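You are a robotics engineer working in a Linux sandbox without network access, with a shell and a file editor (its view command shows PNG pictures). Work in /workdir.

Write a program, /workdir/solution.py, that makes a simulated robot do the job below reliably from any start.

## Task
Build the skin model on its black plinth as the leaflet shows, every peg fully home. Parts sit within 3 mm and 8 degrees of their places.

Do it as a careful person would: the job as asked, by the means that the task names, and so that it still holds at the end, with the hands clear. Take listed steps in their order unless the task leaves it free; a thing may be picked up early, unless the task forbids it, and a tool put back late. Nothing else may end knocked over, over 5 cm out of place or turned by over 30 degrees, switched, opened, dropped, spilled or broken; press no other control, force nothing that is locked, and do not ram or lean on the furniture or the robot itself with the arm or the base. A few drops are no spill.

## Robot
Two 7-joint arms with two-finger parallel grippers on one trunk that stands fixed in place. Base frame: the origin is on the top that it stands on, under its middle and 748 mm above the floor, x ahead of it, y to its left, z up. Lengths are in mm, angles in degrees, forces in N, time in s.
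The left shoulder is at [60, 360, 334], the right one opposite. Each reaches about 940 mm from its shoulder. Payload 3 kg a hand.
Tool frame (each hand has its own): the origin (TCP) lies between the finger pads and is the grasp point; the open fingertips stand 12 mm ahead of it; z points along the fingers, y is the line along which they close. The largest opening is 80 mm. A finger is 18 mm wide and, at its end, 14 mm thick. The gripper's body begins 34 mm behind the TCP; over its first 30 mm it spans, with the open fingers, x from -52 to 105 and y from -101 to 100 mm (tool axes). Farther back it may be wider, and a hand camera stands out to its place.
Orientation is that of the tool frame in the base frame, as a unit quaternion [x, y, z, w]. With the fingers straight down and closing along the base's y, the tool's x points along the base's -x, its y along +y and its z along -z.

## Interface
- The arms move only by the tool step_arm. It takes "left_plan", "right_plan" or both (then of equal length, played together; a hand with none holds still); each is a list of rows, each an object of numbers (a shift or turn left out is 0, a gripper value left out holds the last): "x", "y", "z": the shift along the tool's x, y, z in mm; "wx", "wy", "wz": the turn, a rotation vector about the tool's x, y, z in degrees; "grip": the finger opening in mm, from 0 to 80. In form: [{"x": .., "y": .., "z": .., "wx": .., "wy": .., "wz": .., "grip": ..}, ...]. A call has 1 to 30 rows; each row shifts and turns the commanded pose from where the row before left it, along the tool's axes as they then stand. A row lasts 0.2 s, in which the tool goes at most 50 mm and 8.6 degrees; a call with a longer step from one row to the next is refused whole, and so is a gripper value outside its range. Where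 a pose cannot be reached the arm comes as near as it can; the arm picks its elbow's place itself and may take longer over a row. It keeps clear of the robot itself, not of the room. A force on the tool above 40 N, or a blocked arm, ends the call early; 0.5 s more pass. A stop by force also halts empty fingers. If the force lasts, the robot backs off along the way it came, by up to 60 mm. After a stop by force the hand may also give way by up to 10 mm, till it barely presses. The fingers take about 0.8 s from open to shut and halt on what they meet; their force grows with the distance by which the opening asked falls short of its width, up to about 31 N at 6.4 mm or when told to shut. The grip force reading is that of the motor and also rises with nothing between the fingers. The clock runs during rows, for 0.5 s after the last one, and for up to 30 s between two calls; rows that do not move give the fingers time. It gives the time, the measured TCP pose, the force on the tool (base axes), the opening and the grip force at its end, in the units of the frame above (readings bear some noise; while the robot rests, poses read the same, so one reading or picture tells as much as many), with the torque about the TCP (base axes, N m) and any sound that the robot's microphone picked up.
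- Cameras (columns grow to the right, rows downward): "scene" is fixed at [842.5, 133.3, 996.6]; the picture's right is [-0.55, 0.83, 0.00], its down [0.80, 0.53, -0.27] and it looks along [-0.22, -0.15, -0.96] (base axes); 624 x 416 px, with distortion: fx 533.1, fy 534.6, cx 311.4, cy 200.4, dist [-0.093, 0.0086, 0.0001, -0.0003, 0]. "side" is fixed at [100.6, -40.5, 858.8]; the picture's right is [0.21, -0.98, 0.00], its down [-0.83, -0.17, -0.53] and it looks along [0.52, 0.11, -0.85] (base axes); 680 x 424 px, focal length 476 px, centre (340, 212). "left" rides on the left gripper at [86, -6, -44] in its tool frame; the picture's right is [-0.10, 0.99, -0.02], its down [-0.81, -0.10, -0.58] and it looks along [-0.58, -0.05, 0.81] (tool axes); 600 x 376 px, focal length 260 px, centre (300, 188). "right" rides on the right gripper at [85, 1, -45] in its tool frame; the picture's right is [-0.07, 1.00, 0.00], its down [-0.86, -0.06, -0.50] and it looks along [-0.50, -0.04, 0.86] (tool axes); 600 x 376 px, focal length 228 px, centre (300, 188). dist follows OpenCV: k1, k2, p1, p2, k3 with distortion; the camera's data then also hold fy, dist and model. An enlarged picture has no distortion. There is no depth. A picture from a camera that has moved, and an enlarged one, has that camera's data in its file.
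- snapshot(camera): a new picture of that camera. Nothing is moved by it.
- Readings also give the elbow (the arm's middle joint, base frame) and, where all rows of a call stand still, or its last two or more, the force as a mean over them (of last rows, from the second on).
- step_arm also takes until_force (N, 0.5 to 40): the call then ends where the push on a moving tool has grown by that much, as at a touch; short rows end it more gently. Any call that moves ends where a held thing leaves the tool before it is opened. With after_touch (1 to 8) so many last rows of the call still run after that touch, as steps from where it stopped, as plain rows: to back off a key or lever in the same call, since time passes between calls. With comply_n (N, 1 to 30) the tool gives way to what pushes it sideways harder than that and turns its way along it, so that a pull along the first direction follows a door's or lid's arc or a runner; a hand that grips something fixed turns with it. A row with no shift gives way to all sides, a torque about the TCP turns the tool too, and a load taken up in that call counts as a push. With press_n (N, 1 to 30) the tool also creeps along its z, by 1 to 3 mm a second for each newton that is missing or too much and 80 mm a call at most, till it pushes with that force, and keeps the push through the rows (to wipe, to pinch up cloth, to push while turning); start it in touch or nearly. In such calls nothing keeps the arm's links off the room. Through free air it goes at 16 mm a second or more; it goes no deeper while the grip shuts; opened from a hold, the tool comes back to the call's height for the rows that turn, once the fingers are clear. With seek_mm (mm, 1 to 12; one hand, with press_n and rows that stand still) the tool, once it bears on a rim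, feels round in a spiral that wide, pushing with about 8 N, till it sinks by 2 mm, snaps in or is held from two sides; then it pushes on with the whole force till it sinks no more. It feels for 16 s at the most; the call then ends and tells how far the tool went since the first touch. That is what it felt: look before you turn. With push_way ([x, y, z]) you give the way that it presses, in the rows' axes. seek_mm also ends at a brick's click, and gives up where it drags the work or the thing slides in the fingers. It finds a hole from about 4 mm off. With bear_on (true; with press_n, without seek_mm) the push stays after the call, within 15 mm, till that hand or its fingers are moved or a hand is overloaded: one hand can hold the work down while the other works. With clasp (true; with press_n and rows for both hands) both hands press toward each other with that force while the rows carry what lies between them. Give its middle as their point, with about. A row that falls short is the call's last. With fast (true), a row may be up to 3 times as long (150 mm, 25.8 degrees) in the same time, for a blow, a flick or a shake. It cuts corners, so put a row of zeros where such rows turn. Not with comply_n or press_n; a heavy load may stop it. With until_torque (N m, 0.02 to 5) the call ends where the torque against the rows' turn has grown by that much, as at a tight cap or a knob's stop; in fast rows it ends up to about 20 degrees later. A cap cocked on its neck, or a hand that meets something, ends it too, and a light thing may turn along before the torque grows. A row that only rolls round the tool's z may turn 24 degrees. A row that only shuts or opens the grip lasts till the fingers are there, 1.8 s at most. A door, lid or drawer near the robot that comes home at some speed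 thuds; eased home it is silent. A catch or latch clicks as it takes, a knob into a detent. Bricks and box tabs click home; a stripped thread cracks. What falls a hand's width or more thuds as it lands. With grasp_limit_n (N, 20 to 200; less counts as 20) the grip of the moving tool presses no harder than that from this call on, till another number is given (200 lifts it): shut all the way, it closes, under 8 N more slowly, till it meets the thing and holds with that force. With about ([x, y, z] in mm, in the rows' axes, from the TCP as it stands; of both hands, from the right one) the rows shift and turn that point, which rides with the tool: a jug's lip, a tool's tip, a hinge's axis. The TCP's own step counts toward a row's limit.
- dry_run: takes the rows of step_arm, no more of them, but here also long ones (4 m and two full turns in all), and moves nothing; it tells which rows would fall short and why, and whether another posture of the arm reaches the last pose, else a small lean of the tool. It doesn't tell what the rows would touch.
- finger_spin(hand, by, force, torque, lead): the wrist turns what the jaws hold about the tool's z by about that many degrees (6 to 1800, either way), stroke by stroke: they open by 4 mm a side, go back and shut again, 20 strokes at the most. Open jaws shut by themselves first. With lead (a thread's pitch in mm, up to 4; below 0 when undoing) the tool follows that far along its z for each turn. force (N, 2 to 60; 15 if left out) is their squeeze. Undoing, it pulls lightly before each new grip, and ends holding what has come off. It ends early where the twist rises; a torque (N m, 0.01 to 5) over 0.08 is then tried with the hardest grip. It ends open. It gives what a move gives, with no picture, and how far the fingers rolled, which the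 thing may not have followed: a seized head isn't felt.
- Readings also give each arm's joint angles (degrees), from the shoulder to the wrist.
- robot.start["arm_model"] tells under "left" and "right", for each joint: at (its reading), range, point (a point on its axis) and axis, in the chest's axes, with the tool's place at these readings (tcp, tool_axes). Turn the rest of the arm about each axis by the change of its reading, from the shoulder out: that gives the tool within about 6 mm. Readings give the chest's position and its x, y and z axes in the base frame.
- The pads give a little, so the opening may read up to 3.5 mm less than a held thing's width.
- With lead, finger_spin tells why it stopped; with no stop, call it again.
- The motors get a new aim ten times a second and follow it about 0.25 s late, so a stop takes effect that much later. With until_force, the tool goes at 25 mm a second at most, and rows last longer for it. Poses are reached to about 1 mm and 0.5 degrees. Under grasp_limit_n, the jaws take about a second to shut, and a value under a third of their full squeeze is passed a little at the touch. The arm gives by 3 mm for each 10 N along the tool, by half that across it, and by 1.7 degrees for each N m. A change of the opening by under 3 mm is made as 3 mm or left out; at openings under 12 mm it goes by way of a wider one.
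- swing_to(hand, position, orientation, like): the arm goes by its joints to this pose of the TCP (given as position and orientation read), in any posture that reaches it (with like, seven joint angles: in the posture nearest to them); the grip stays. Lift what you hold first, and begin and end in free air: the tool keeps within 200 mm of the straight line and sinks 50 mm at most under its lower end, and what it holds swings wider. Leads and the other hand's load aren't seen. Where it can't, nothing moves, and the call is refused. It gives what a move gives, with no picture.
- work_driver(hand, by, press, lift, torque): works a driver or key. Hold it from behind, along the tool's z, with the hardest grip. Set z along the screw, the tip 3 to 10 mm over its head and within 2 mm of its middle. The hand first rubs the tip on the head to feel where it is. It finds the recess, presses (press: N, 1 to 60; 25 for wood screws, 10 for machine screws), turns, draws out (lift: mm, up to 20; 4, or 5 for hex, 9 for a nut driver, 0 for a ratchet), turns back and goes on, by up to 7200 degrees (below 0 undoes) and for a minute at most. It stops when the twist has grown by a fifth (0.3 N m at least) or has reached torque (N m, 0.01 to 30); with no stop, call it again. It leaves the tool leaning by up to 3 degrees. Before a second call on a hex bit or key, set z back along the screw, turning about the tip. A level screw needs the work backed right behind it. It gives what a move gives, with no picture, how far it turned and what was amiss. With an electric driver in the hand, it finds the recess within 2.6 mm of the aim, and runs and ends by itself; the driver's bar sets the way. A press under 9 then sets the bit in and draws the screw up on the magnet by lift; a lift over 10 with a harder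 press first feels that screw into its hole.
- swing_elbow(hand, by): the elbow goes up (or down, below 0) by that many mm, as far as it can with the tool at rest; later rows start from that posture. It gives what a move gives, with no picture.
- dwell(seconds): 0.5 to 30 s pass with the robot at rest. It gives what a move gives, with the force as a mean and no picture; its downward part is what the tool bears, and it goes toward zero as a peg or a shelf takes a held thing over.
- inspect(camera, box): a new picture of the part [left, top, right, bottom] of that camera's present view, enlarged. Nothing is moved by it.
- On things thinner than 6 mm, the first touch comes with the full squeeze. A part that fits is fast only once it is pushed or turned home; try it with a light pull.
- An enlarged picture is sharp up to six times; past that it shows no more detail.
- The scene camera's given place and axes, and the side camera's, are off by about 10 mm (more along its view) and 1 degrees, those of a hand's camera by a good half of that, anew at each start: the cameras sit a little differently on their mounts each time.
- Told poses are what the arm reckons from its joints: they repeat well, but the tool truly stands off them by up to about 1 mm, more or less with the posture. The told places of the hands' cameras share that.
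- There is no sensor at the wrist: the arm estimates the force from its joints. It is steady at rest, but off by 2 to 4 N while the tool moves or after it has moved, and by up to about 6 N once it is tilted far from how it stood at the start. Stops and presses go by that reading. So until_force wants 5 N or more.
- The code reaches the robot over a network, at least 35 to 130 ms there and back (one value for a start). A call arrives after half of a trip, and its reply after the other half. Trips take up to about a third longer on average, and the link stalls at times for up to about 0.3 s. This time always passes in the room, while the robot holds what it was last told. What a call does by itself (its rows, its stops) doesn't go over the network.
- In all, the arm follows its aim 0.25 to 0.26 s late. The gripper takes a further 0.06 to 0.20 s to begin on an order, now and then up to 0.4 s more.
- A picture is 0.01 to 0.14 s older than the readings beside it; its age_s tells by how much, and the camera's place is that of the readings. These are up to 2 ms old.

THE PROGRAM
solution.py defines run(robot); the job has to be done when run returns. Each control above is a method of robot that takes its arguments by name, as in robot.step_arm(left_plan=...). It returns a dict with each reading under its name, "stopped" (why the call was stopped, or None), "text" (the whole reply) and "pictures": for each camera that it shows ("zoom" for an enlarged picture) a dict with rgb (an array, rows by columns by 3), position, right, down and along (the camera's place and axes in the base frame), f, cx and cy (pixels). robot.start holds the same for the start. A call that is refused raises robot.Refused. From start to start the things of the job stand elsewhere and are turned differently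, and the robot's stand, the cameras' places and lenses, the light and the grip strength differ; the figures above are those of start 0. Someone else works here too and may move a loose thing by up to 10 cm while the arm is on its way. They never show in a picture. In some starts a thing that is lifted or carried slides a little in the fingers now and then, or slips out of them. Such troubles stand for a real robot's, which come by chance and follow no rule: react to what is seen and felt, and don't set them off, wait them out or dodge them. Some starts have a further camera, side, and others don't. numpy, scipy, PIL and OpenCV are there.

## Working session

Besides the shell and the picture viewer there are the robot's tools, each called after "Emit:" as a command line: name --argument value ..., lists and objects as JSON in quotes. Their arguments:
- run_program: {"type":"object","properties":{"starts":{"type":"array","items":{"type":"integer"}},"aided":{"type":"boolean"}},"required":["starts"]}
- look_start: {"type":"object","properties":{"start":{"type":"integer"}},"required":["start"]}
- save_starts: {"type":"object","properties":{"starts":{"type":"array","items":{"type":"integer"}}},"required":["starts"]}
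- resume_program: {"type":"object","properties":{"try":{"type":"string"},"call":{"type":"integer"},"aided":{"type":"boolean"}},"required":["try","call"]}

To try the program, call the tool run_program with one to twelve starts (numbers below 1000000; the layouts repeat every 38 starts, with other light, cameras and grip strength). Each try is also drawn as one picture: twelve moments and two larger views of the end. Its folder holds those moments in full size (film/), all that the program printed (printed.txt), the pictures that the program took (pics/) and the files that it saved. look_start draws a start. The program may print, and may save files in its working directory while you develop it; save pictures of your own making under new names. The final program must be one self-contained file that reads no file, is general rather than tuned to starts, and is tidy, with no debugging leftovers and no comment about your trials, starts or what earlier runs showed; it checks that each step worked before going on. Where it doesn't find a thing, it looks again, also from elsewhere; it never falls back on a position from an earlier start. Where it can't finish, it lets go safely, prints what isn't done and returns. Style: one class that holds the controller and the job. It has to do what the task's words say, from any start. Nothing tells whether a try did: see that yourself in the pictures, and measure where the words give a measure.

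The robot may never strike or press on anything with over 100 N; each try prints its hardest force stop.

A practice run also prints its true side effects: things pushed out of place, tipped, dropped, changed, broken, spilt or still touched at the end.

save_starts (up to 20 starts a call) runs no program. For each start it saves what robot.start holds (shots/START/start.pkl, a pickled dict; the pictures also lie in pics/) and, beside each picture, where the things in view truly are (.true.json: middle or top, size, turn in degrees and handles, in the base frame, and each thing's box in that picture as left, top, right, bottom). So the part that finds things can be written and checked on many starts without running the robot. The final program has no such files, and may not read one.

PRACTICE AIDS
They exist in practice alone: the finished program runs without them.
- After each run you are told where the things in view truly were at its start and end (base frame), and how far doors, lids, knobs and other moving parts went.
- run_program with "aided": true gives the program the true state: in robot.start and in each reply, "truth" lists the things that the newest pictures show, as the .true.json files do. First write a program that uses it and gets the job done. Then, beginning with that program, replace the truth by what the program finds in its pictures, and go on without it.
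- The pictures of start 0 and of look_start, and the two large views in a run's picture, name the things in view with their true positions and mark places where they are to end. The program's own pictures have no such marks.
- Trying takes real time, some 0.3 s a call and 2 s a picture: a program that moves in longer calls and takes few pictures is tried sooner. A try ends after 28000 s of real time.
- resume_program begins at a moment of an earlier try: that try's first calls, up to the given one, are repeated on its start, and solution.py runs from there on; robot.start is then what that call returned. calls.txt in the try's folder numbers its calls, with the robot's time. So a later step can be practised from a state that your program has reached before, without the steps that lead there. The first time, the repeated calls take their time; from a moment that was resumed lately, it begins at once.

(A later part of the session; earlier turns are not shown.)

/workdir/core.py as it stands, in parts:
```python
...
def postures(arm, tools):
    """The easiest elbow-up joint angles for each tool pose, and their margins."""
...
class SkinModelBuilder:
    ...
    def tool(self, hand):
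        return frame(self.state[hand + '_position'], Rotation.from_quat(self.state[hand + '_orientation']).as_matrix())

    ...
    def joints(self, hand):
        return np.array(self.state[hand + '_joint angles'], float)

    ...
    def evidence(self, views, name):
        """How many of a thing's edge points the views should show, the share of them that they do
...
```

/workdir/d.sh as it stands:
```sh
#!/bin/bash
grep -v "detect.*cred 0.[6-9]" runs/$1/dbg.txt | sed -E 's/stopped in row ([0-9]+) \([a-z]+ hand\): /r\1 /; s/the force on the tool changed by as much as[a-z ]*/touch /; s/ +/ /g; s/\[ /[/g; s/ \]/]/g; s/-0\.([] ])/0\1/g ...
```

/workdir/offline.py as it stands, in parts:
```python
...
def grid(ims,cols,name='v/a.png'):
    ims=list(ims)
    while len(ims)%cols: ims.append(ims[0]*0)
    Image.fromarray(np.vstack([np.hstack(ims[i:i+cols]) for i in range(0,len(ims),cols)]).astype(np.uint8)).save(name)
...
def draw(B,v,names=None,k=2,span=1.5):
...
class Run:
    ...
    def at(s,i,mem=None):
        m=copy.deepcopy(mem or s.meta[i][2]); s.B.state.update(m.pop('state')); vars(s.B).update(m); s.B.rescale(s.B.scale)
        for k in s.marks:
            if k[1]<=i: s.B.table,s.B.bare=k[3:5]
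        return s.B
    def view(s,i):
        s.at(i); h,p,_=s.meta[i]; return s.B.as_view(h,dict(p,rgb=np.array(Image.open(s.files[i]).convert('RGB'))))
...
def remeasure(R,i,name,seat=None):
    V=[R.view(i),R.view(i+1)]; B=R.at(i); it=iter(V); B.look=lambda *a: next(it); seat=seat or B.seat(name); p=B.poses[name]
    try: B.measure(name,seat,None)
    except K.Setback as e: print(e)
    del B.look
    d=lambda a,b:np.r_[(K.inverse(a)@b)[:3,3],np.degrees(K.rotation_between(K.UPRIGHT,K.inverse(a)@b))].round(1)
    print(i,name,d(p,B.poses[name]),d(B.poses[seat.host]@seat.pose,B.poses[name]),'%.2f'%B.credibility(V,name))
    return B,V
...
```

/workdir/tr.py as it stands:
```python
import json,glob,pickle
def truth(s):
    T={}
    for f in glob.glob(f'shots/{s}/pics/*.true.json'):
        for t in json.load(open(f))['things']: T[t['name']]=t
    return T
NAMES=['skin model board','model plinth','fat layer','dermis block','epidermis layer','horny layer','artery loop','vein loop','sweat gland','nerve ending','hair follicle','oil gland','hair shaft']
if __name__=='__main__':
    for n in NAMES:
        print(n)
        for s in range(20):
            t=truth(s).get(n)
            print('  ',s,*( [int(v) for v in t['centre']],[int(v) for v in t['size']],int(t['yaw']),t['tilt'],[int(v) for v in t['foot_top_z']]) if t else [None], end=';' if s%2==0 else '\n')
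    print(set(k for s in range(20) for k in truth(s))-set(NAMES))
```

Emit:
run_program --starts '[0,1,3,6,7,8,9,16]'

```text
start 0: the program ran to its end; ended at 349 s after 179 calls; force stops 0; side effects: none; picture: runs/016_start0/film.png
truly, at the start (base frame, mm): fat layer middle [555.0, -249.0, 16.0], turned 163.0 degrees; dermis block middle [516.0, -116.0, 31.0], turned -16.0 degrees; epidermis layer middle [372.0, 201.0, 8.0], turned 82.0 degrees; horny layer middle [461.0, 59.0, 7.0], turned -77.0 degrees; artery loop middle [610.0, 291.0, 33.0], turned 23.0 degrees; vein loop middle [667.0, 359.0, 33.0], turned -149.0 degrees; sweat gland middle [649.0, -2.0, 39.0], turned -53.0 degrees; nerve ending middle [663.0, 293.0, 27.0], turned 84.0 degrees; hair follicle middle [485.0, 338.0, 36.0], turned -25.0 degrees; oil gland middle [570.0, 414.0, -2.0], turned -119.0 degrees; hair shaft middle [445.0, 261.0, 45.0], turned 86.0 degrees; model plinth middle [554.0, 63.0, 11.0], turned 86.0 degrees; skin model board middle [517.0, 65.0, 12.0], turned 86.0 degrees; red lead middle [502.0, 582.0, -5.0]; blue lead middle [390.0, 566.0, -5.0]; red plug middle [536.0, 666.0, -2.0], turned 16.0 degrees
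truly, at the end (base frame, mm): fat layer middle [555.0, -249.0, 16.0], turned 163.0 degrees; dermis block middle [516.0, -116.0, 31.0], turned -16.0 degrees; epidermis layer middle [376.0, 444.0, 3.0], turned -3.0 degrees; horny layer middle [462.0, 59.0, 7.0], turned -77.0 degrees; artery loop middle [612.0, 290.0, 33.0], turned 23.0 degrees; vein loop middle [670.0, 358.0, 33.0], turned -149.0 degrees; sweat gland middle [650.0, -2.0, 39.0], turned -53.0 degrees; nerve ending middle [665.0, 292.0, 27.0], turned 84.0 degrees; hair follicle middle [487.0, 338.0, 36.0], turned -25.0 degrees; oil gland middle [570.0, 414.0, -2.0], turned -119.0 degrees; hair shaft middle [448.0, 261.0, 45.0], turned 85.0 degrees; blue lead middle [390.0, 566.0, -5.0]; red lead middle [502.0, 582.0, -5.0]; blue plug middle [364.0, 674.0, -2.0], turned -165.0 degrees; blue plug middle [424.0, 671.0, -2.0], turned -22.0 degrees; yellow plug middle [408.0, -539.0, -2.0], turned -137.0 degrees
Looking again, as the epidermis layer does not lie between the fingers.
Looking again, as the epidermis layer is no longer where it was.
Looking again, as the left hand fell short of its aim.
Looking again, as the left hand fell short of its aim.
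Looking again, as the left hand fell short of its aim.
Looking again, as the left hand fell short of its aim.
Looking again, as the left hand fell short of its aim.
Looking again, as the left hand fell short of its aim.
Not fitted: fat layer, vein loop, artery loop, nerve ending, sweat gland, hair follicle, oil gland, hair shaft, dermis block, epidermis layer, horny layer

start 1: the program ran to its end; ended at 1155 s after 792 calls; force stops 0; side effects: none; picture: runs/016_start1/film.png
truly, at the start (base frame, mm): fat layer middle [499.0, -304.0, 17.0], turned 78.0 degrees; dermis block middle [677.0, 81.0, 34.0], turned -89.0 degrees; epidermis layer middle [429.0, 57.0, 13.0], turned -89.0 degrees; horny layer middle [484.0, 46.0, 10.0], turned -93.0 degrees; artery loop middle [649.0, 274.0, 35.0], turned -5.0 degrees; vein loop middle [584.0, 419.0, 28.0], turned -64.0 degrees; sweat gland middle [601.0, 204.0, 42.0], turned 46.0 degrees; nerve ending middle [592.0, 240.0, 30.0], turned 106.0 degrees; hair follicle middle [651.0, 401.0, 31.0], turned -143.0 degrees; oil gland middle [426.0, 385.0, 0.0], turned 151.0 degrees; hair shaft middle [459.0, 240.0, 48.0], turned 87.0 degrees; model plinth middle [575.0, 42.0, 14.0], turned 87.0 degrees; skin model board middle [537.0, 43.0, 15.0], turned 87.0 degrees; red lead middle [463.0, 584.0, -3.0]; blue lead middle [339.0, 597.0, -3.0]; blue plug middle [413.0, 652.0, 0.0], turned -175.0 degrees
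truly, at the end (base frame, mm): fat layer middle [575.0, 41.0, 36.0], turned 87.0 degrees; dermis block middle [561.0, 42.0, 78.0], turned 87.0 degrees; epidermis layer middle [561.0, 42.0, 115.0], turned 87.0 degrees; horny layer middle [559.0, 4.0, 127.0], turned 87.0 degrees; artery loop middle [584.0, -51.0, 68.0], turned -92.0 degrees; vein loop middle [587.0, -3.0, 68.0], turned 87.0 degrees; sweat gland middle [591.0, 94.0, 75.0], turned 28.0 degrees; nerve ending middle [594.0, 135.0, 63.0], turned 93.0 degrees; hair follicle middle [589.0, 49.0, 72.0], turned 164.0 degrees; oil gland middle [589.0, 49.0, 87.0], turned 153.0 degrees; hair shaft middle [589.0, 49.0, 126.0], turned 73.0 degrees; yellow plug middle [396.0, -564.0, 0.0], turned -13.0 degrees; black plug middle [338.0, -556.0, 0.0], turned -172.0 degrees; red lead middle [463.0, 584.0, -3.0]; blue lead middle [339.0, 597.0, -3.0]; yellow plug middle [466.0, -618.0, 0.0], turned -115.0 degrees
Looking again, as the dermis block is no longer where it was.
Looking again, as the epidermis layer is no longer where it was.
Looking again, as the vein loop slipped out of the fingers.
Looking again, as the epidermis layer slipped out of the fingers.
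The skin model is built.

start 3: the program ran to its end; ended at 716 s after 325 calls; force stops 0; side effects: none; picture: runs/016_start3/film.png
truly, at the start (base frame, mm): fat layer middle [427.0, -337.0, 19.0], turned -45.0 degrees; dermis block middle [524.0, -189.0, 36.0], turned -169.0 degrees; epidermis layer middle [345.0, -4.0, 14.0], turned 87.0 degrees; horny layer middle [409.0, 16.0, 10.0], turned -78.0 degrees; artery loop middle [653.0, 142.0, 29.0], turned -94.0 degrees; vein loop middle [627.0, 292.0, 37.0], turned -162.0 degrees; sweat gland middle [627.0, 140.0, 43.0], turned -107.0 degrees; nerve ending middle [621.0, 214.0, 31.0], turned 161.0 degrees; hair follicle middle [466.0, 246.0, 40.0], turned 61.0 degrees; oil gland middle [355.0, 327.0, 5.0], turned 22.0 degrees; hair shaft middle [414.0, 201.0, 50.0], turned 85.0 degrees; model plinth middle [522.0, -7.0, 15.0], turned 85.0 degrees; skin model board middle [483.0, -3.0, 16.0], turned 85.0 degrees; skin model leaflet middle [190.0, -13.0, 127.0], turned 90.0 degrees; red lead middle [428.0, 522.0, -3.0]
truly, at the end (base frame, mm): fat layer middle [427.0, -337.0, 19.0], turned -45.0 degrees; dermis block middle [524.0, -189.0, 36.0], turned -169.0 degrees; epidermis layer middle [437.0, 397.0, 6.0], turned 172.0 degrees; horny layer middle [409.0, 16.0, 10.0], turned -78.0 degrees; artery loop middle [653.0, 142.0, 29.0], turned -94.0 degrees; vein loop middle [627.0, 292.0, 37.0], turned -162.0 degrees; sweat gland middle [627.0, 140.0, 43.0], turned -107.0 degrees; nerve ending middle [621.0, 214.0, 31.0], turned 161.0 degrees; hair follicle middle [466.0, 246.0, 40.0], turned 61.0 degrees; oil gland middle [355.0, 327.0, 5.0], turned 22.0 degrees; hair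 shaft middle [414.0, 201.0, 50.0], turned 85.0 degrees; yellow lead middle [412.0, -539.0, -3.0]; red lead middle [428.0, 522.0, -3.0]; blue plug middle [365.0, 614.0, 1.0], turned -54.0 degrees; red plug middle [416.0, 630.0, 1.0], turned -38.0 degrees; yellow plug middle [293.0, -558.0, 1.0], turned 176.0 degrees
Looking again, as the horny layer is no longer where it was.
Looking again, as the horny layer is no longer where it was.
Looking again, as the horny layer is no longer where it was.
Looking again, as the horny layer is no longer where it was.
Looking again, as the horny layer is no longer where it was.
Looking again, as the horny layer is no longer where it was.
Looking again, as the horny layer is no longer where it was.
Looking again, as the horny layer is no longer where it was.
Not fitted: fat layer, vein loop, artery loop, nerve ending, sweat gland, hair follicle, oil gland, hair shaft, dermis block, epidermis layer, horny layer

start 6: the program ran to its end; ended at 957 s after 671 calls; force stops 0; side effects: none; picture: runs/016_start6/film.png
truly, at the start (base frame, mm): fat layer middle [504.0, -242.0, 19.0], turned -134.0 degrees; dermis block middle [505.0, -97.0, 35.0], turned 12.0 degrees; epidermis layer middle [345.0, 47.0, 11.0], turned -94.0 degrees; horny layer middle [449.0, 58.0, 10.0], turned -86.0 degrees; artery loop middle [607.0, 239.0, 36.0], turned -58.0 degrees; vein loop middle [557.0, 453.0, 8.0], turned -78.0 degrees; sweat gland middle [530.0, 319.0, 42.0], turned 67.0 degrees; nerve ending middle [535.0, 237.0, 30.0], turned -3.0 degrees; hair follicle middle [514.0, 377.0, 39.0], turned -71.0 degrees; oil gland middle [491.0, 477.0, 1.0], turned 16.0 degrees; hair shaft middle [397.0, 256.0, 48.0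], turned 109.0 degrees; red lead middle [344.0, 579.0, -3.0]; model plinth middle [540.0, 80.0, 15.0], turned 96.0 degrees; blue lead middle [227.0, 578.0, -3.0]; skin model board middle [502.0, 76.0, 16.0], turned 96.0 degrees; blue plug middle [233.0, 655.0, 3.0], turned -37.0 degrees
truly, at the end (base frame, mm): fat layer middle [540.0, 80.0, 36.0], turned 96.0 degrees; dermis block middle [526.0, 79.0, 78.0], turned 96.0 degrees; epidermis layer middle [526.0, 79.0, 114.0], turned 96.0 degrees; horny layer middle [530.0, 41.0, 126.0], turned 96.0 degrees; artery loop middle [563.0, -9.0, 68.0], turned -85.0 degrees; vein loop middle [558.0, 38.0, 68.0], turned -83.0 degrees; sweat gland middle [548.0, 133.0, 74.0], turned 36.0 degrees; nerve ending middle [543.0, 174.0, 63.0], turned -17.0 degrees; hair follicle middle [553.0, 88.0, 72.0], turned -127.0 degrees; oil gland middle [553.0, 88.0, 87.0], turned -70.0 degrees; hair shaft middle [553.0, 88.0, 125.0], turned 107.0 degrees; black plug middle [424.0, -597.0, 1.0], turned 11.0 degrees; yellow plug middle [457.0, -511.0, 1.0], turned -43.0 degrees; black lead middle [362.0, -492.0, -3.0]; red lead middle [344.0, 579.0, -3.0]; yellow plug middle [488.0, -537.0, 1.0], turned 163.0 degrees
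Looking again, as the vein loop does not go home.
The skin model is built.

start 7: the program ran to its end; ended at 1035 s after 763 calls; force stops 0; side effects: none; picture: runs/016_start7/film.png
truly, at the start (base frame, mm): fat layer middle [578.0, -373.0, 22.0], turned 113.0 degrees; dermis block middle [568.0, -232.0, 39.0], turned 8.0 degrees; epidermis layer middle [400.0, 68.0, 18.0], turned 98.0 degrees; horny layer middle [478.0, -53.0, 14.0], turned 102.0 degrees; artery loop middle [661.0, 1.0, 40.0], turned 68.0 degrees; vein loop middle [462.0, 300.0, 8.0], turned -131.0 degrees; sweat gland middle [709.0, 75.0, 39.0], turned -106.0 degrees; nerve ending middle [676.0, 51.0, 35.0], turned -131.0 degrees; hair follicle middle [634.0, 272.0, 44.0], turned -114.0 degrees; oil gland middle [436.0, 281.0, 13.0], turned -175.0 degrees; hair shaft middle [445.0, 158.0, 53.0], turned 94.0 degrees; skin model leaflet middle [253.0, -111.0, 131.0], turned 99.0 degrees; model plinth middle [587.0, -27.0, 19.0], turned 94.0 degrees; skin model board middle [548.0, -30.0, 20.0], turned 94.0 degrees; red lead middle [404.0, 478.0, 1.0]
truly, at the end (base frame, mm): fat layer middle [588.0, -26.0, 41.0], turned 95.0 degrees; dermis block middle [573.0, -28.0, 84.0], turned 95.0 degrees; epidermis layer middle [573.0, -28.0, 121.0], turned 94.0 degrees; horny layer middle [576.0, -67.0, 133.0], turned 94.0 degrees; artery loop middle [608.0, -118.0, 74.0], turned 94.0 degrees; vein loop middle [605.0, -69.0, 74.0], turned 94.0 degrees; sweat gland middle [598.0, 28.0, 80.0], turned -100.0 degrees; nerve ending middle [594.0, 70.0, 68.0], turned -136.0 degrees; hair follicle middle [601.0, -18.0, 77.0], turned -152.0 degrees; oil gland middle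 [601.0, -17.0, 93.0], turned -138.0 degrees; hair shaft middle [601.0, -18.0, 132.0], turned 64.0 degrees; red plug middle [417.0, 586.0, 5.0], turned -53.0 degrees; red plug middle [373.0, 582.0, 5.0], turned -28.0 degrees; black lead middle [371.0, -576.0, 1.0]; blue plug middle [324.0, 534.0, 5.0], turned 108.0 degrees; red lead middle [404.0, 478.0, 1.0]
Looking again, as the artery loop does not go home.
Looking again, as the epidermis layer slipped out of the fingers.
The skin model is built.

start 8: the program ran to its end; ended at 814 s after 575 calls; force stops 0; side effects: none; picture: runs/016_start8/film.png
truly, at the start (base frame, mm): fat layer middle [605.0, -221.0, 23.0], turned -117.0 degrees; dermis block middle [545.0, -99.0, 39.0], turned -154.0 degrees; epidermis layer middle [383.0, 38.0, 18.0], turned 89.0 degrees; horny layer middle [474.0, 108.0, 14.0], turned 101.0 degrees; artery loop middle [640.0, 26.0, 41.0], turned -45.0 degrees; vein loop middle [564.0, 492.0, 3.0], turned -26.0 degrees; sweat gland middle [522.0, 411.0, 47.0], turned -70.0 degrees; nerve ending middle [523.0, 315.0, 35.0], turned -42.0 degrees; hair follicle middle [595.0, 320.0, 44.0], turned -73.0 degrees; oil gland middle [319.0, 350.0, 5.0], turned 180.0 degrees; hair shaft middle [411.0, 286.0, 53.0], turned 95.0 degrees; model plinth middle [556.0, 103.0, 19.0], turned 95.0 degrees; skin model board middle [517.0, 100.0, 20.0], turned 95.0 degrees; blue lead middle [257.0, 540.0, 1.0]; red lead middle [427.0, 623.0, 1.0]; skin model leaflet middle [202.0, 13.0, 131.0], turned 105.0 degrees
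truly, at the end (base frame, mm): fat layer middle [557.0, 103.0, 41.0], turned 95.0 degrees; dermis block middle [542.0, 102.0, 84.0], turned 95.0 degrees; epidermis layer middle [542.0, 102.0, 121.0], turned 95.0 degrees; horny layer middle [546.0, 62.0, 134.0], turned 95.0 degrees; artery loop middle [579.0, 12.0, 74.0], turned -84.0 degrees; vein loop middle [575.0, 61.0, 74.0], turned 97.0 degrees; sweat gland middle [565.0, 158.0, 80.0], turned -114.0 degrees; nerve ending middle [562.0, 200.0, 68.0], turned -46.0 degrees; hair follicle middle [570.0, 112.0, 77.0], turned -113.0 degrees; oil gland middle [570.0, 112.0, 93.0], turned 69.0 degrees; hair shaft middle [570.0, 112.0, 133.0], turned 104.0 degrees; black plug middle [463.0, -570.0, 5.0], turned -126.0 degrees; black lead middle [379.0, -483.0, 1.0]; yellow lead middle [435.0, -474.0, 3.0]; yellow plug middle [501.0, -548.0, 5.0], turned -137.0 degrees; black plug middle [318.0, -586.0, 5.0], turned -49.0 degrees
Looking again, as the horny layer is no longer where it was.
The skin model is built.

start 9: the program ran to its end; ended at 985 s after 608 calls; force stops 0; side effects: none; picture: runs/016_start9/film.png
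truly, at the start (base frame, mm): fat layer middle [594.0, -108.0, 22.0], turned 12.0 degrees; dermis block middle [584.0, -342.0, 32.0], turned 3.0 degrees; epidermis layer middle [372.0, 75.0, 16.0], turned 108.0 degrees; horny layer middle [458.0, 87.0, 13.0], turned -94.0 degrees; artery loop middle [389.0, 379.0, 39.0], turned 108.0 degrees; vein loop middle [641.0, 16.0, 39.0], turned 173.0 degrees; sweat gland middle [624.0, 235.0, 45.0], turned 174.0 degrees; nerve ending middle [576.0, 337.0, 33.0], turned -140.0 degrees; hair follicle middle [522.0, 463.0, 35.0], turned 36.0 degrees; oil gland middle [452.0, 442.0, 4.0], turned -180.0 degrees; hair shaft middle [399.0, 264.0, 52.0], turned 95.0 degrees; model plinth middle [541.0, 84.0, 17.0], turned 95.0 degrees; skin model board middle [503.0, 81.0, 18.0], turned 95.0 degrees; red lead middle [351.0, 586.0, 0.0]; blue lead middle [246.0, 578.0, 0.0]; red plug middle [363.0, 692.0, 4.0], turned -43.0 degrees
truly, at the end (base frame, mm): fat layer middle [540.0, 83.0, 40.0], turned 95.0 degrees; dermis block middle [587.0, -342.0, 32.0], turned 3.0 degrees; epidermis layer middle [372.0, 75.0, 16.0], turned 108.0 degrees; horny layer middle [568.0, -282.0, 5.0], turned 2.0 degrees; artery loop middle [562.0, -6.0, 72.0], turned 95.0 degrees; vein loop middle [557.0, 42.0, 72.0], turned 95.0 degrees; sweat gland middle [548.0, 137.0, 78.0], turned 155.0 degrees; nerve ending middle [545.0, 179.0, 66.0], turned -166.0 degrees; hair follicle middle [553.0, 92.0, 75.0], turned -27.0 degrees; oil gland middle [553.0, 93.0, 91.0], turned 104.0 degrees; hair shaft middle [553.0, 92.0, 130.0], turned 64.0 degrees; black plug middle [405.0, -566.0, 4.0], turned -154.0 degrees; yellow plug middle [426.0, -535.0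, 4.0], turned -173.0 degrees; black plug middle [403.0, -606.0, 4.0], turned -26.0 degrees; red lead middle [351.0, 586.0, 0.0]; black lead middle [326.0, -528.0, 0.0]
Looking again, as the dermis block is not to be seen.
Looking again, as the dermis block is not to be seen.
Looking again, as the dermis block is not to be seen.
Looking again, as the dermis block is not to be seen.
Looking again, as the dermis block is not to be seen.
Looking again, as the dermis block is not to be seen.
Looking again, as the dermis block is not to be seen.
Looking again, as the dermis block is not to be seen.
Not fitted: dermis block, epidermis layer, horny layer

start 16: the program ran to its end; ended at 1159 s after 767 calls; force stops 1, the hardest at 48 N; side effects: none; picture: runs/016_start16/film.png
truly, at the start (base frame, mm): fat layer middle [537.0, -274.0, 18.0], turned -14.0 degrees; dermis block middle [534.0, -152.0, 34.0], turned -4.0 degrees; epidermis layer middle [404.0, 35.0, 12.0], turned -89.0 degrees; horny layer middle [494.0, 87.0, 8.0], turned 95.0 degrees; artery loop middle [396.0, 348.0, 35.0], turned -7.0 degrees; vein loop middle [687.0, -27.0, 35.0], turned 64.0 degrees; sweat gland middle [473.0, 220.0, 42.0], turned 90.0 degrees; nerve ending middle [634.0, 256.0, 29.0], turned 46.0 degrees; hair follicle middle [542.0, 425.0, 31.0], turned 64.0 degrees; oil gland middle [652.0, 338.0, 7.0], turned -8.0 degrees; hair shaft middle [444.0, 266.0, 47.0], turned -59.0 degrees; model plinth middle [579.0, 44.0, 13.0], turned 91.0 degrees; skin model board middle [539.0, 43.0, 14.0], turned 91.0 degrees; red lead middle [424.0, 528.0, -5.0]; blue lead middle [379.0, 578.0, -3.0]; red plug middle [446.0, 624.0, -2.0], turned -4.0 degrees
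truly, at the end (base frame, mm): fat layer middle [578.0, 45.0, 36.0], turned 91.0 degrees; dermis block middle [548.0, -187.0, 14.0], turned -2.0 degrees; epidermis layer middle [404.0, 35.0, 12.0], turned -89.0 degrees; horny layer middle [609.0, 487.0, 0.0], turned 102.0 degrees; artery loop middle [595.0, -49.0, 69.0], turned -89.0 degrees; vein loop middle [594.0, 0.0, 69.0], turned 91.0 degrees; sweat gland middle [591.0, 100.0, 76.0], turned 57.0 degrees; nerve ending middle [590.0, 143.0, 63.0], turned 36.0 degrees; hair follicle middle [593.0, 53.0, 73.0], turned 4.0 degrees; oil gland middle [593.0, 53.0, 89.0], turned -58.0 degrees; hair shaft middle [593.0, 53.0, 129.0], turned -64.0 degrees; yellow plug middle [438.0, -537.0, -2.0], turned 177.0 degrees; blue lead middle [379.0, 578.0, -3.0]; black plug middle [367.0, -576.0, -2.0], turned -112.0 degrees; red lead middle [424.0, 528.0, -5.0]; black plug middle [347.0, -582.0, -2.0], turned -4.0 degrees
Looking again, as the dermis block does not go home.
Looking again, as a move was refused: 82.04075418449897 is not a number from 0 to 80.
Looking again, as there is no way to carry the dermis block.
Looking again, as a move was refused: 82.12499843350179 is not a number from 0 to 80.
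Looking again, as there is no way to carry the dermis block.
Looking again, as a move was refused: 82.0358694603863 is not a number from 0 to 80.
Looking again, as a move was refused: 82.05687001664114 is not a number from 0 to 80.
Looking again, as there is no way to carry the dermis block.
Not fitted: dermis block, epidermis layer, horny layer
```

```bash
cd /workdir; echo == 0; ./d.sh 016_start0 | head -40; echo == 3; ./d.sh 016_start3 | head -22; echo == 9; ./d.sh 016_start9 | head -16; echo; echo == 16;  ./d.sh 016_start16 | sed -n '/PLAN dermis/,$p' | head -60
```

```text
== 0
#0 survey
#16 surveyed; missing [] next 'fat'
#16 PLAN epidermis->table r c8.0 x-9 z29 p12 o23/23 [371.8 200.1 6.9]
#17 close [-.1 0 .7 .2 .1 0] .91
#19 close [0 0 0 .1 0 0] .84
#19 stop right r9 touch [366.7 191.4 20.7] [-.1 .6 .9]
#20 SETBACK the epidermis layer does not lie between the fingers
#20 survey
#36 SHIFT [1.1 1.1]
#36 still vein True .26
#36 still artery True .28
#36 still nerve True .33
#36 still follicle True .33
#36 still hair True .28
#36 still epidermis True .24
#36 surveyed; missing [] next 'fat'
#36 PLAN epidermis->table r c8.1 x-9 z29 p12 o23/23 [371.7 200 7.7]
#37 SETBACK the epidermis layer is no longer where it was
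#37 survey
#53 still vein True .27
#53 still artery True .28
#53 still nerve True .31
#53 still follicle True .32
#53 still hair True .31
#53 surveyed; missing [] next 'fat'
#53 PLAN epidermis->table l c8.6 x-9 z29 p12 o23/23 [361.5 200.6 2.2]
#54 close [-.2 -.4 .4 -.8 .2 0] .89
#56 close [.2 -.2 .9 .1 -.1 0] .88
#56 stop left r7 touch [361.2 192 20.5] [1.6 -.5 .8]
#57 grasp 5.9 7.4 ev .85 175
#57 route refused
#57 route refused
#57 route refused
#57 route refused
#57 route refused
#57 stop left r12 touch [366.6 444.7 21.5] [1.2 1.7 -1.3]
#58 close [.9 .4 -.2 .1 .3 0] .92
#58 PLAN horny->table l c0.3 x0 z14 p0 o43/43 [461.5 58 7.1]
#58 SETBACK the left hand fell short of its aim [365 446 169] [400 -540 330]
#58 SETBACK the left hand fell short of its aim [365 450 174] [400 -540 330]
== 3
#0 survey
#16 surveyed; missing [] next 'fat'
#16 PLAN epidermis->table l c5.3 x-10 z29 p0 o24/24 [345.1 -4 13.5]
#17 close [0 -.2 -.3 0 0 0] .49
#19 close [0 .1 -.1 .2 0 0] .84
#19 stop left r6 touch [344.8 -14.6 30.1] [-.2 -.1 -.3]
#20 grasp 6.5 7.7 ev .65 203
#20 stop left r13 touch [446.8 396.4 23.2] [-1.5 .4 .5]
#21 close [-1.5 1.2 .2 .2 .1 -.1] .82
#21 PLAN horny->table l c0.4 x0 z14 p0 o43/43 [408.5 16.2 10.3]
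#22 SETBACK the horny layer is no longer where it was
#22 survey
#38 surveyed; missing [] next 'fat'
#38 PLAN horny->table l c2.4 x0 z14 p0 o43/43 [408.6 16.1 10.2]
#39 SETBACK the horny layer is no longer where it was
#39 survey
#55 surveyed; missing [] next 'fat'
#55 PLAN horny->table l c2.4 x0 z14 p0 o43/43 [408.5 16.2 10.3]
#56 SETBACK the horny layer is no longer where it was
#56 survey
#72 surveyed; missing [] next 'fat'
#72 PLAN horny->table l c2.8 x-35 z14 p0 o43/43 [408.4 16.3 10.2]
== 9
#0 survey
#16 detect dermis NONE
#16 detect dermis NONE
#16 surveyed; missing ['dermis'] next 'fat'
#16 PLAN horny->table r c1.9 x0 z14 p0 o35/43 [458.3 87.5 12.8]
#17 close [.2 .7 -.1 .1 .3 0] .92
#19 close [-.1 .1 -.3 .3 .1 0] .95
#20 grasp 26.2 26.9 ev .87 88
#20 stop right r6 touch [567.9 -282.3 23.2] [-.4 -1.4 -.5]
#21 close [1.5 -.8 0 .1 .7 .1] .43
#21 PLAN fat->plinth r c0.5 x-0 z20 p0 o72/72 [594.3 -108.2 22.5]
#22 close [-.4 .1 .3 .2 .1 .1] .95
#24 close [.1 -.3 -.5 -.3 -.2 0] .98
#25 grasp 56.0 55.8 ev .93 138
#25 watch [767.2 209.7 158.4] gap 56.0
#27 meas [.6 -1 .3 .1 -.1 .1] seat [.2 -1.5 32.6 .4 .1 -.1] .96

== 16
#117 PLAN dermis->fat l c4.0 x-18 z58 p12 o44/44 [533.4 -152.2 33.4]
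#118 close [.7 .3 -.1 -.1 .1 0] .96
#120 close [-.1 -.6 .2 -.5 .1 0] .93
#121 grasp 27.9 27.9 ev .84 51
#121 watch [563.8 -219.1 222.9] gap 27.9
#123 meas [.2 .9 -.7 .5 -.3 0] seat [.2 36.1 31.2 .3 -.2 .2] .85
#125 meas [-4 .5 1 .6 .7 -.1] seat [-3.9 .5 14.9 .6 .6 -.2] .89
#125 stop left r4 touch [565.2 28.6 111.4] [-2 1.1 -.9]
#127 meas [-.9 -.4 0 -.3 .6 -.2] seat [-1.4 -.6 9.5 -.2 .6 -.4] .91
#129 meas [1.8 0 -.1 .1 -.5 .1] seat [.9 -.3 21.6 -.1 .1 -.3] .90
#131 meas [-1.4 0 .3 -.1 .3 0] seat [-1.2 .3 13.7 .1 .1 .1] .94
#131 stop left r4 touch [565.3 29.5 111.4] [.4 1.1 -.9]
#131 stop left r5 it sank and bears again, or is held from two [563.5 27.3 103.6] [-.3 1.3 -3.6]
#131 feel time: 547.9 left_position: [563.5, 27.3, 103.6] left_orientation: [.693, .712, .08, -.079] left_ft_force: [-.3, 1.3, -3.6] left_me
#131 stop left r5 touch [564.5 26.5 103.1] [-1.4 2.5 -2.1]
#133 meas [.3 -.5 -.3 -.5 .5 -.1] seat [-2.5 .4 1.1 -.1 .6 -.1] .92
#135 meas [-.4 -.4 .2 0 -.2 .1] seat [-2.1 .5 22.5 -.1 .4 0] .90
#137 meas [-.6 .1 0 -.1 .2 0] seat [-.3 .2 14 -.3 0 -.1] .91
#137 feel time: 557.7 left_position: [564.2, 27.2, 105.1] left_orientation: [.691, .714, .079, -.083] left_ft_force: [-1.3, -1.5, -.4] left_
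#137 stop left r7 touch [563.9 27.5 103.3] [-1.1 -2.6 -1.3]
#139 meas [-.7 -.3 -.1 0 .6 -.1] seat [-2.8 .7 1.4 0 .9 .2] .93
#139 SETBACK the dermis block does not go home
#139 stop left r19 the force on the tool passed its limit at 4 [529.5 -134.4 168.3] [.3 -1.1 -3.2]
#139 SETBACK the left hand met something on its way [530 -134 168] [564 -235 216]
#139 stop left r1 touch [530.5 -132.7 164.7] [1.2 .2 -.8]
#139 survey
#155 still follicle True .39
#155 still oil True .45
#155 still hair True .42
#155 still dermis False .05
#155 surveyed; missing [] next 'dermis'
#155 PLAN dermis->table l>R c0.0 x-48 z33 p90 o82/44 [548 -187 13.8]
#156 close [1.3 -.3 -.7 .2 0 -.6] .92
#157 SETBACK a move was refused: 82.04075418449897 is not a number from 0 to 80
#157 survey
#173 still follicle True .40
#173 still oil True .47
#173 still hair True .42
#173 surveyed; missing [] next 'dermis'
#173 PLAN dermis->table l>R c0.0 x48 z30 p90 o76/44 [549.4 -186.4 13.4]
#174 close [-.9 0 .4 .1 0 .5] .92
#176 close [-.1 0 0 0 0 0] .95
#177 grasp 59.8 59.9 ev .93 82
#177 route refused
#177 route refused
#177 route refused
#177 route refused
#177 route refused
#177 route refused
#177 route refused
#177 route refused
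#177 route refused
#177 route refused
#177 SETBACK there is no way to carry the dermis block
#177 stop left r14 touch [596.4 -184.6 19.6] [.3 .7 -3]
#177 survey
#193 still follicle True .39
#193 still oil True .48
#193 still hair True .49
#193 surveyed; missing [] next 'dermis'
```

```bash
cd /workdir && ./d.sh 016_start6 | sed -n '/PLAN vein/,/go home/p' | head -24 | cut -c1-110; ./d.sh 016_start7 | sed -n '/PLAN artery/,/go home/p' | head -24| cut -c1-110; cat > a.py <<'EOF'
from offline import *
R=Run('016_start0'); B=R.at(57); print(B.joints('left'),B.arms['left'].low,B.arms['left'].high,B.tool('left')); print(K.postures(B.arms['left'],[B.tool('left')])); print(R.at(56).joints('left'))
R=Run('016_start3'); ims=[]
for i in (21,38):
    v=R.view(i); B=R.at(i); print(B.evidence([v],'horny')); ims.append(draw(B,v,['horny'],1))
R=Run('016_start9')
for i in (8,9,10,11): ims.append(R.view(i).rgb)
grid(ims,2)
EOF
python3 a.py
```

```text
#38 PLAN vein->fat l c7.1 x6 z60 p70 o23/23 [556.5 451.3 7.9]
#39 close [.5 .3 -.5 .6 -1.1 .5] .91
#41 close [-.2 0 -.3 -.3 -.7 -.1] .82
#42 grasp 5.9 6.6 ev .73 67
#42 watch [379.3 -14.2 157.3] gap 5.9
#44 meas [-1.7 -2.3 -1.7 -.6 4.6 .6] seat [-.8 -2.8 29.5 -.4 4.7 .7] .77
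#46 meas [.6 -3.1 -1.8 -1.9 -.4 1.4] seat [.1 -3.7 15.9 -2.1 -.3 1.3] .85
#46 stop left r6 touch [555.6 39.9 106.6] [2.5 1.9 1.9]
#48 meas [.2 -.3 1.2 -1 -.2 -.1] seat [-.1 -.9 10.2 -.9 -.4 0] .77
#50 meas [-.1 -.3 -.9 -.4 -.1 .1] seat [.5 -.7 24.8 -1.3 -.5 .1] .86
#52 meas [0 .2 .1 .8 .3 -.2] seat [.4 -.4 17.3 .6 0 -.1] .84
#52 stop left r4 touch [555.1 40.5 106.4] [2.6 2 2.1]
#52 feel time: 300.1 left_position: [552.6, 39.3, 106.2] left_orientation: [.614, -.566, .385, .394] left_ft_f
#52 stop left r5 touch [552.5 40.8 105.9] [2.9 1.1 2.5]
#54 meas [.5 1.9 .7 1.6 -1.1 .4] seat [1 4.5 9.4 1.7 -.8 0] .81
#56 meas [.2 -1.6 -.3 -1.2 -.2 -.2] seat [2.4 4 25.2 .8 -1.4 -.1] .84
#58 meas [0 0 -.2 .1 0 .2] seat [0 -.3 17 0 .3 .5] .85
#58 stop left r4 touch [555.2 40.7 106] [2.8 2.6 3]
#58 feel time: 325.9 left_position: [553.2, 36.3, 105.8] left_orientation: [.609, -.566, .392, .394] left_ft_f
#58 stop left r6 touch [553.1 36.8 105.8] [3.2 2 3.7]
#60 meas [1.1 2 .4 1.9 -.5 .3] seat [-2.9 3.9 9.3 1.8 -.4 -.1] .80
#60 SETBACK the vein loop does not go home
#76 PLAN vein->fat l c7.8 x-11 z60 p45 o23/23 [558.8 453.2 8.1]
#77 close [.6 -.2 -.7 .2 -.8 -1] .93
#56 PLAN artery->fat l c0.6 x0 z62 p0 o23/23 [661.6 .6 39.6]
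#57 close [-.1 -.2 -.1 -.3 -.4 .6] .76
#59 close [.2 0 -.2 -.1 -.1 -.4] .81
#60 grasp 6.1 6.8 ev .81 96
#60 watch [793.3 -304 186.9] gap 6.1
#62 meas [-.7 -.1 .2 -.5 .7 .1] seat [.2 -.2 30.1 -.8 .7 .4] .87
#64 meas [-.2 .2 -.1 .1 -.2 .2] seat [-.1 -.3 17.5 .4 .1 .2] .81
#64 stop left r11 touch [609 -119.3 100.8] [.3 .6 -.7]
#66 meas [1.6 1 -.5 1.4 -1.4 0] seat [1.9 1.6 -.4 1.2 -1.2 .2] .70
#68 meas [-1.4 -1.1 .5 -1.4 1.6 -.3] seat [.3 -.5 25.9 -.2 .2 -.1] .82
#70 meas [.2 .1 0 .3 -.4 0] seat [1 .6 18.1 .6 -.6 -.1] .83
#70 feel time: 354.6 left_position: [608.4, -118.3, 107.1] left_orientation: [.681, .733, -.002, .002] left_ft
#70 stop left r10 touch [608.8 -119 100.7] [1.8 .2 .1]
#72 meas [3.6 3.1 0 2.7 -3.1 0] seat [4.3 3.7 0 2.9 -3.3 0] .70
#74 meas [-2.9 -3.4 .2 -2.5 2.7 0] seat [.5 0 26 .3 -.4 0] .83
#76 meas [-.3 -.1 .3 -.5 .8 0] seat [0 -.5 17.7 -.6 .7 -.1] .83
#76 feel time: 367.1 left_position: [608.4, -118.2, 108.2] left_orientation: [.681, .733, -.002, .011] left_ft
#76 stop left r11 touch [609.1 -118.6 100.8] [.9 .2 .7]
#78 meas [1.5 1.3 -1 1.5 -2.2 .2] seat [2.5 2.1 -.7 1.9 -2.4 .1] .73
#78 SETBACK the artery loop does not go home
#94 PLAN artery->fat r c1.3 x0 z62 p12 o23/23 [662.2 .9 38.7]
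#95 close [1.3 1.7 0 .5 0 .3] .66
#97 close [1.1 -.1 -.1 -.3 -1.2 -.6] .73
#98 grasp 6.1 6.8 ev .75 125
[  7.   23.2  -5.6 142.5 144.8 -17.1 -57.1] [-164.  -99. -164.    6. -164.  -33. -209.] [164.  99. 164. 174. 164. 179. 119.] [[ -0.05  -1.     0.01 366.  ]
 [ -0.98   0.05   0.21 444.7 ]
 [ -0.21  -0.    -0.98  48.1 ]
 [  0.     0.     0.     1.  ]]
(array([[ -34.55,    9.81,   10.38,  161.89,  -77.7 ,   12.6 , -209.  ]]), array([-1.]))
[  26.9   16.8    2.4  155.9   14.7   18.9 -169.1]
namespace(count=114, edges=np.float64(0.8984230027240534), colour=np.float64(0.0))
namespace(count=114, edges=np.float64(0.8883834155614039), colour=np.float64(0.0))
```

View /workdir/v/a.png

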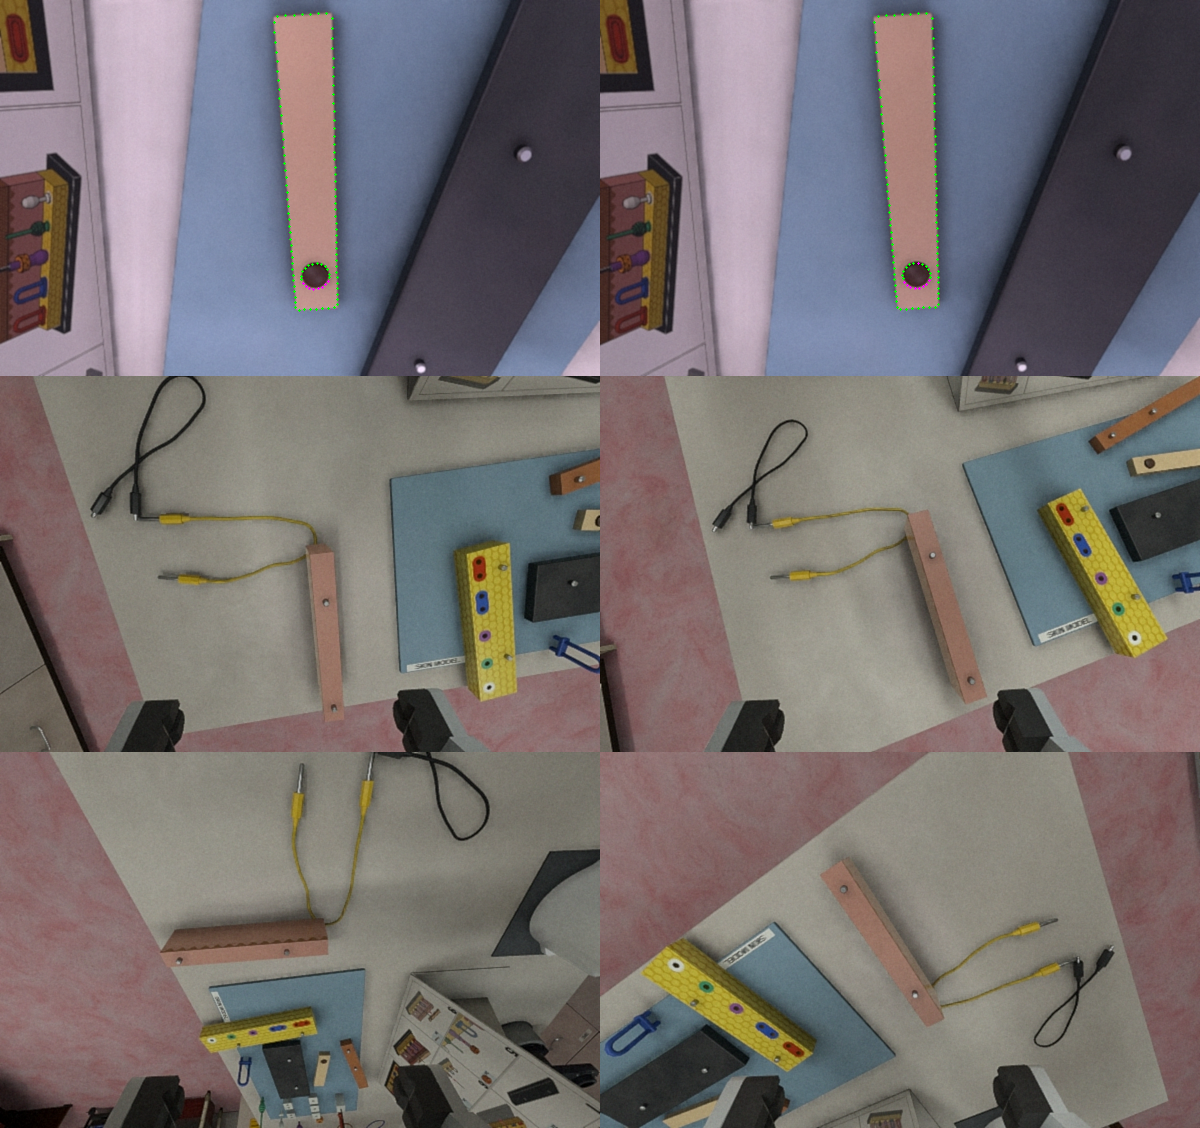

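```bash
cd /workdir && cat > a.py <<'EOF'
from offline import *
ims=[]
for d,i,n in (('016_start7',70,'artery'),('016_start6',46,'vein'),('016_start16',123,'dermis')):
    R=Run(d); B,V=remeasure(R,i,n)
    ims+=[draw(B,v,[n,'fat','plinth'],1) for v in V]
grid(ims,2)
EOF
python3 a.py
```

```text
70 artery [ 3.6  3.1 -0.   2.7 -3.1  0. ] [ -4.3  -3.7   0.    5.2   4.6 179.8] 0.70
46 vein [ 0.2 -0.3  1.2 -1.  -0.2 -0.1] [-0.1 -0.9 10.2 -0.9 -0.4 -0. ] 0.77
123 dermis [-4.   0.5  1.   0.6  0.7 -0.1] [-3.9  0.5 14.9  0.6  0.6 -0.2] 0.89
```

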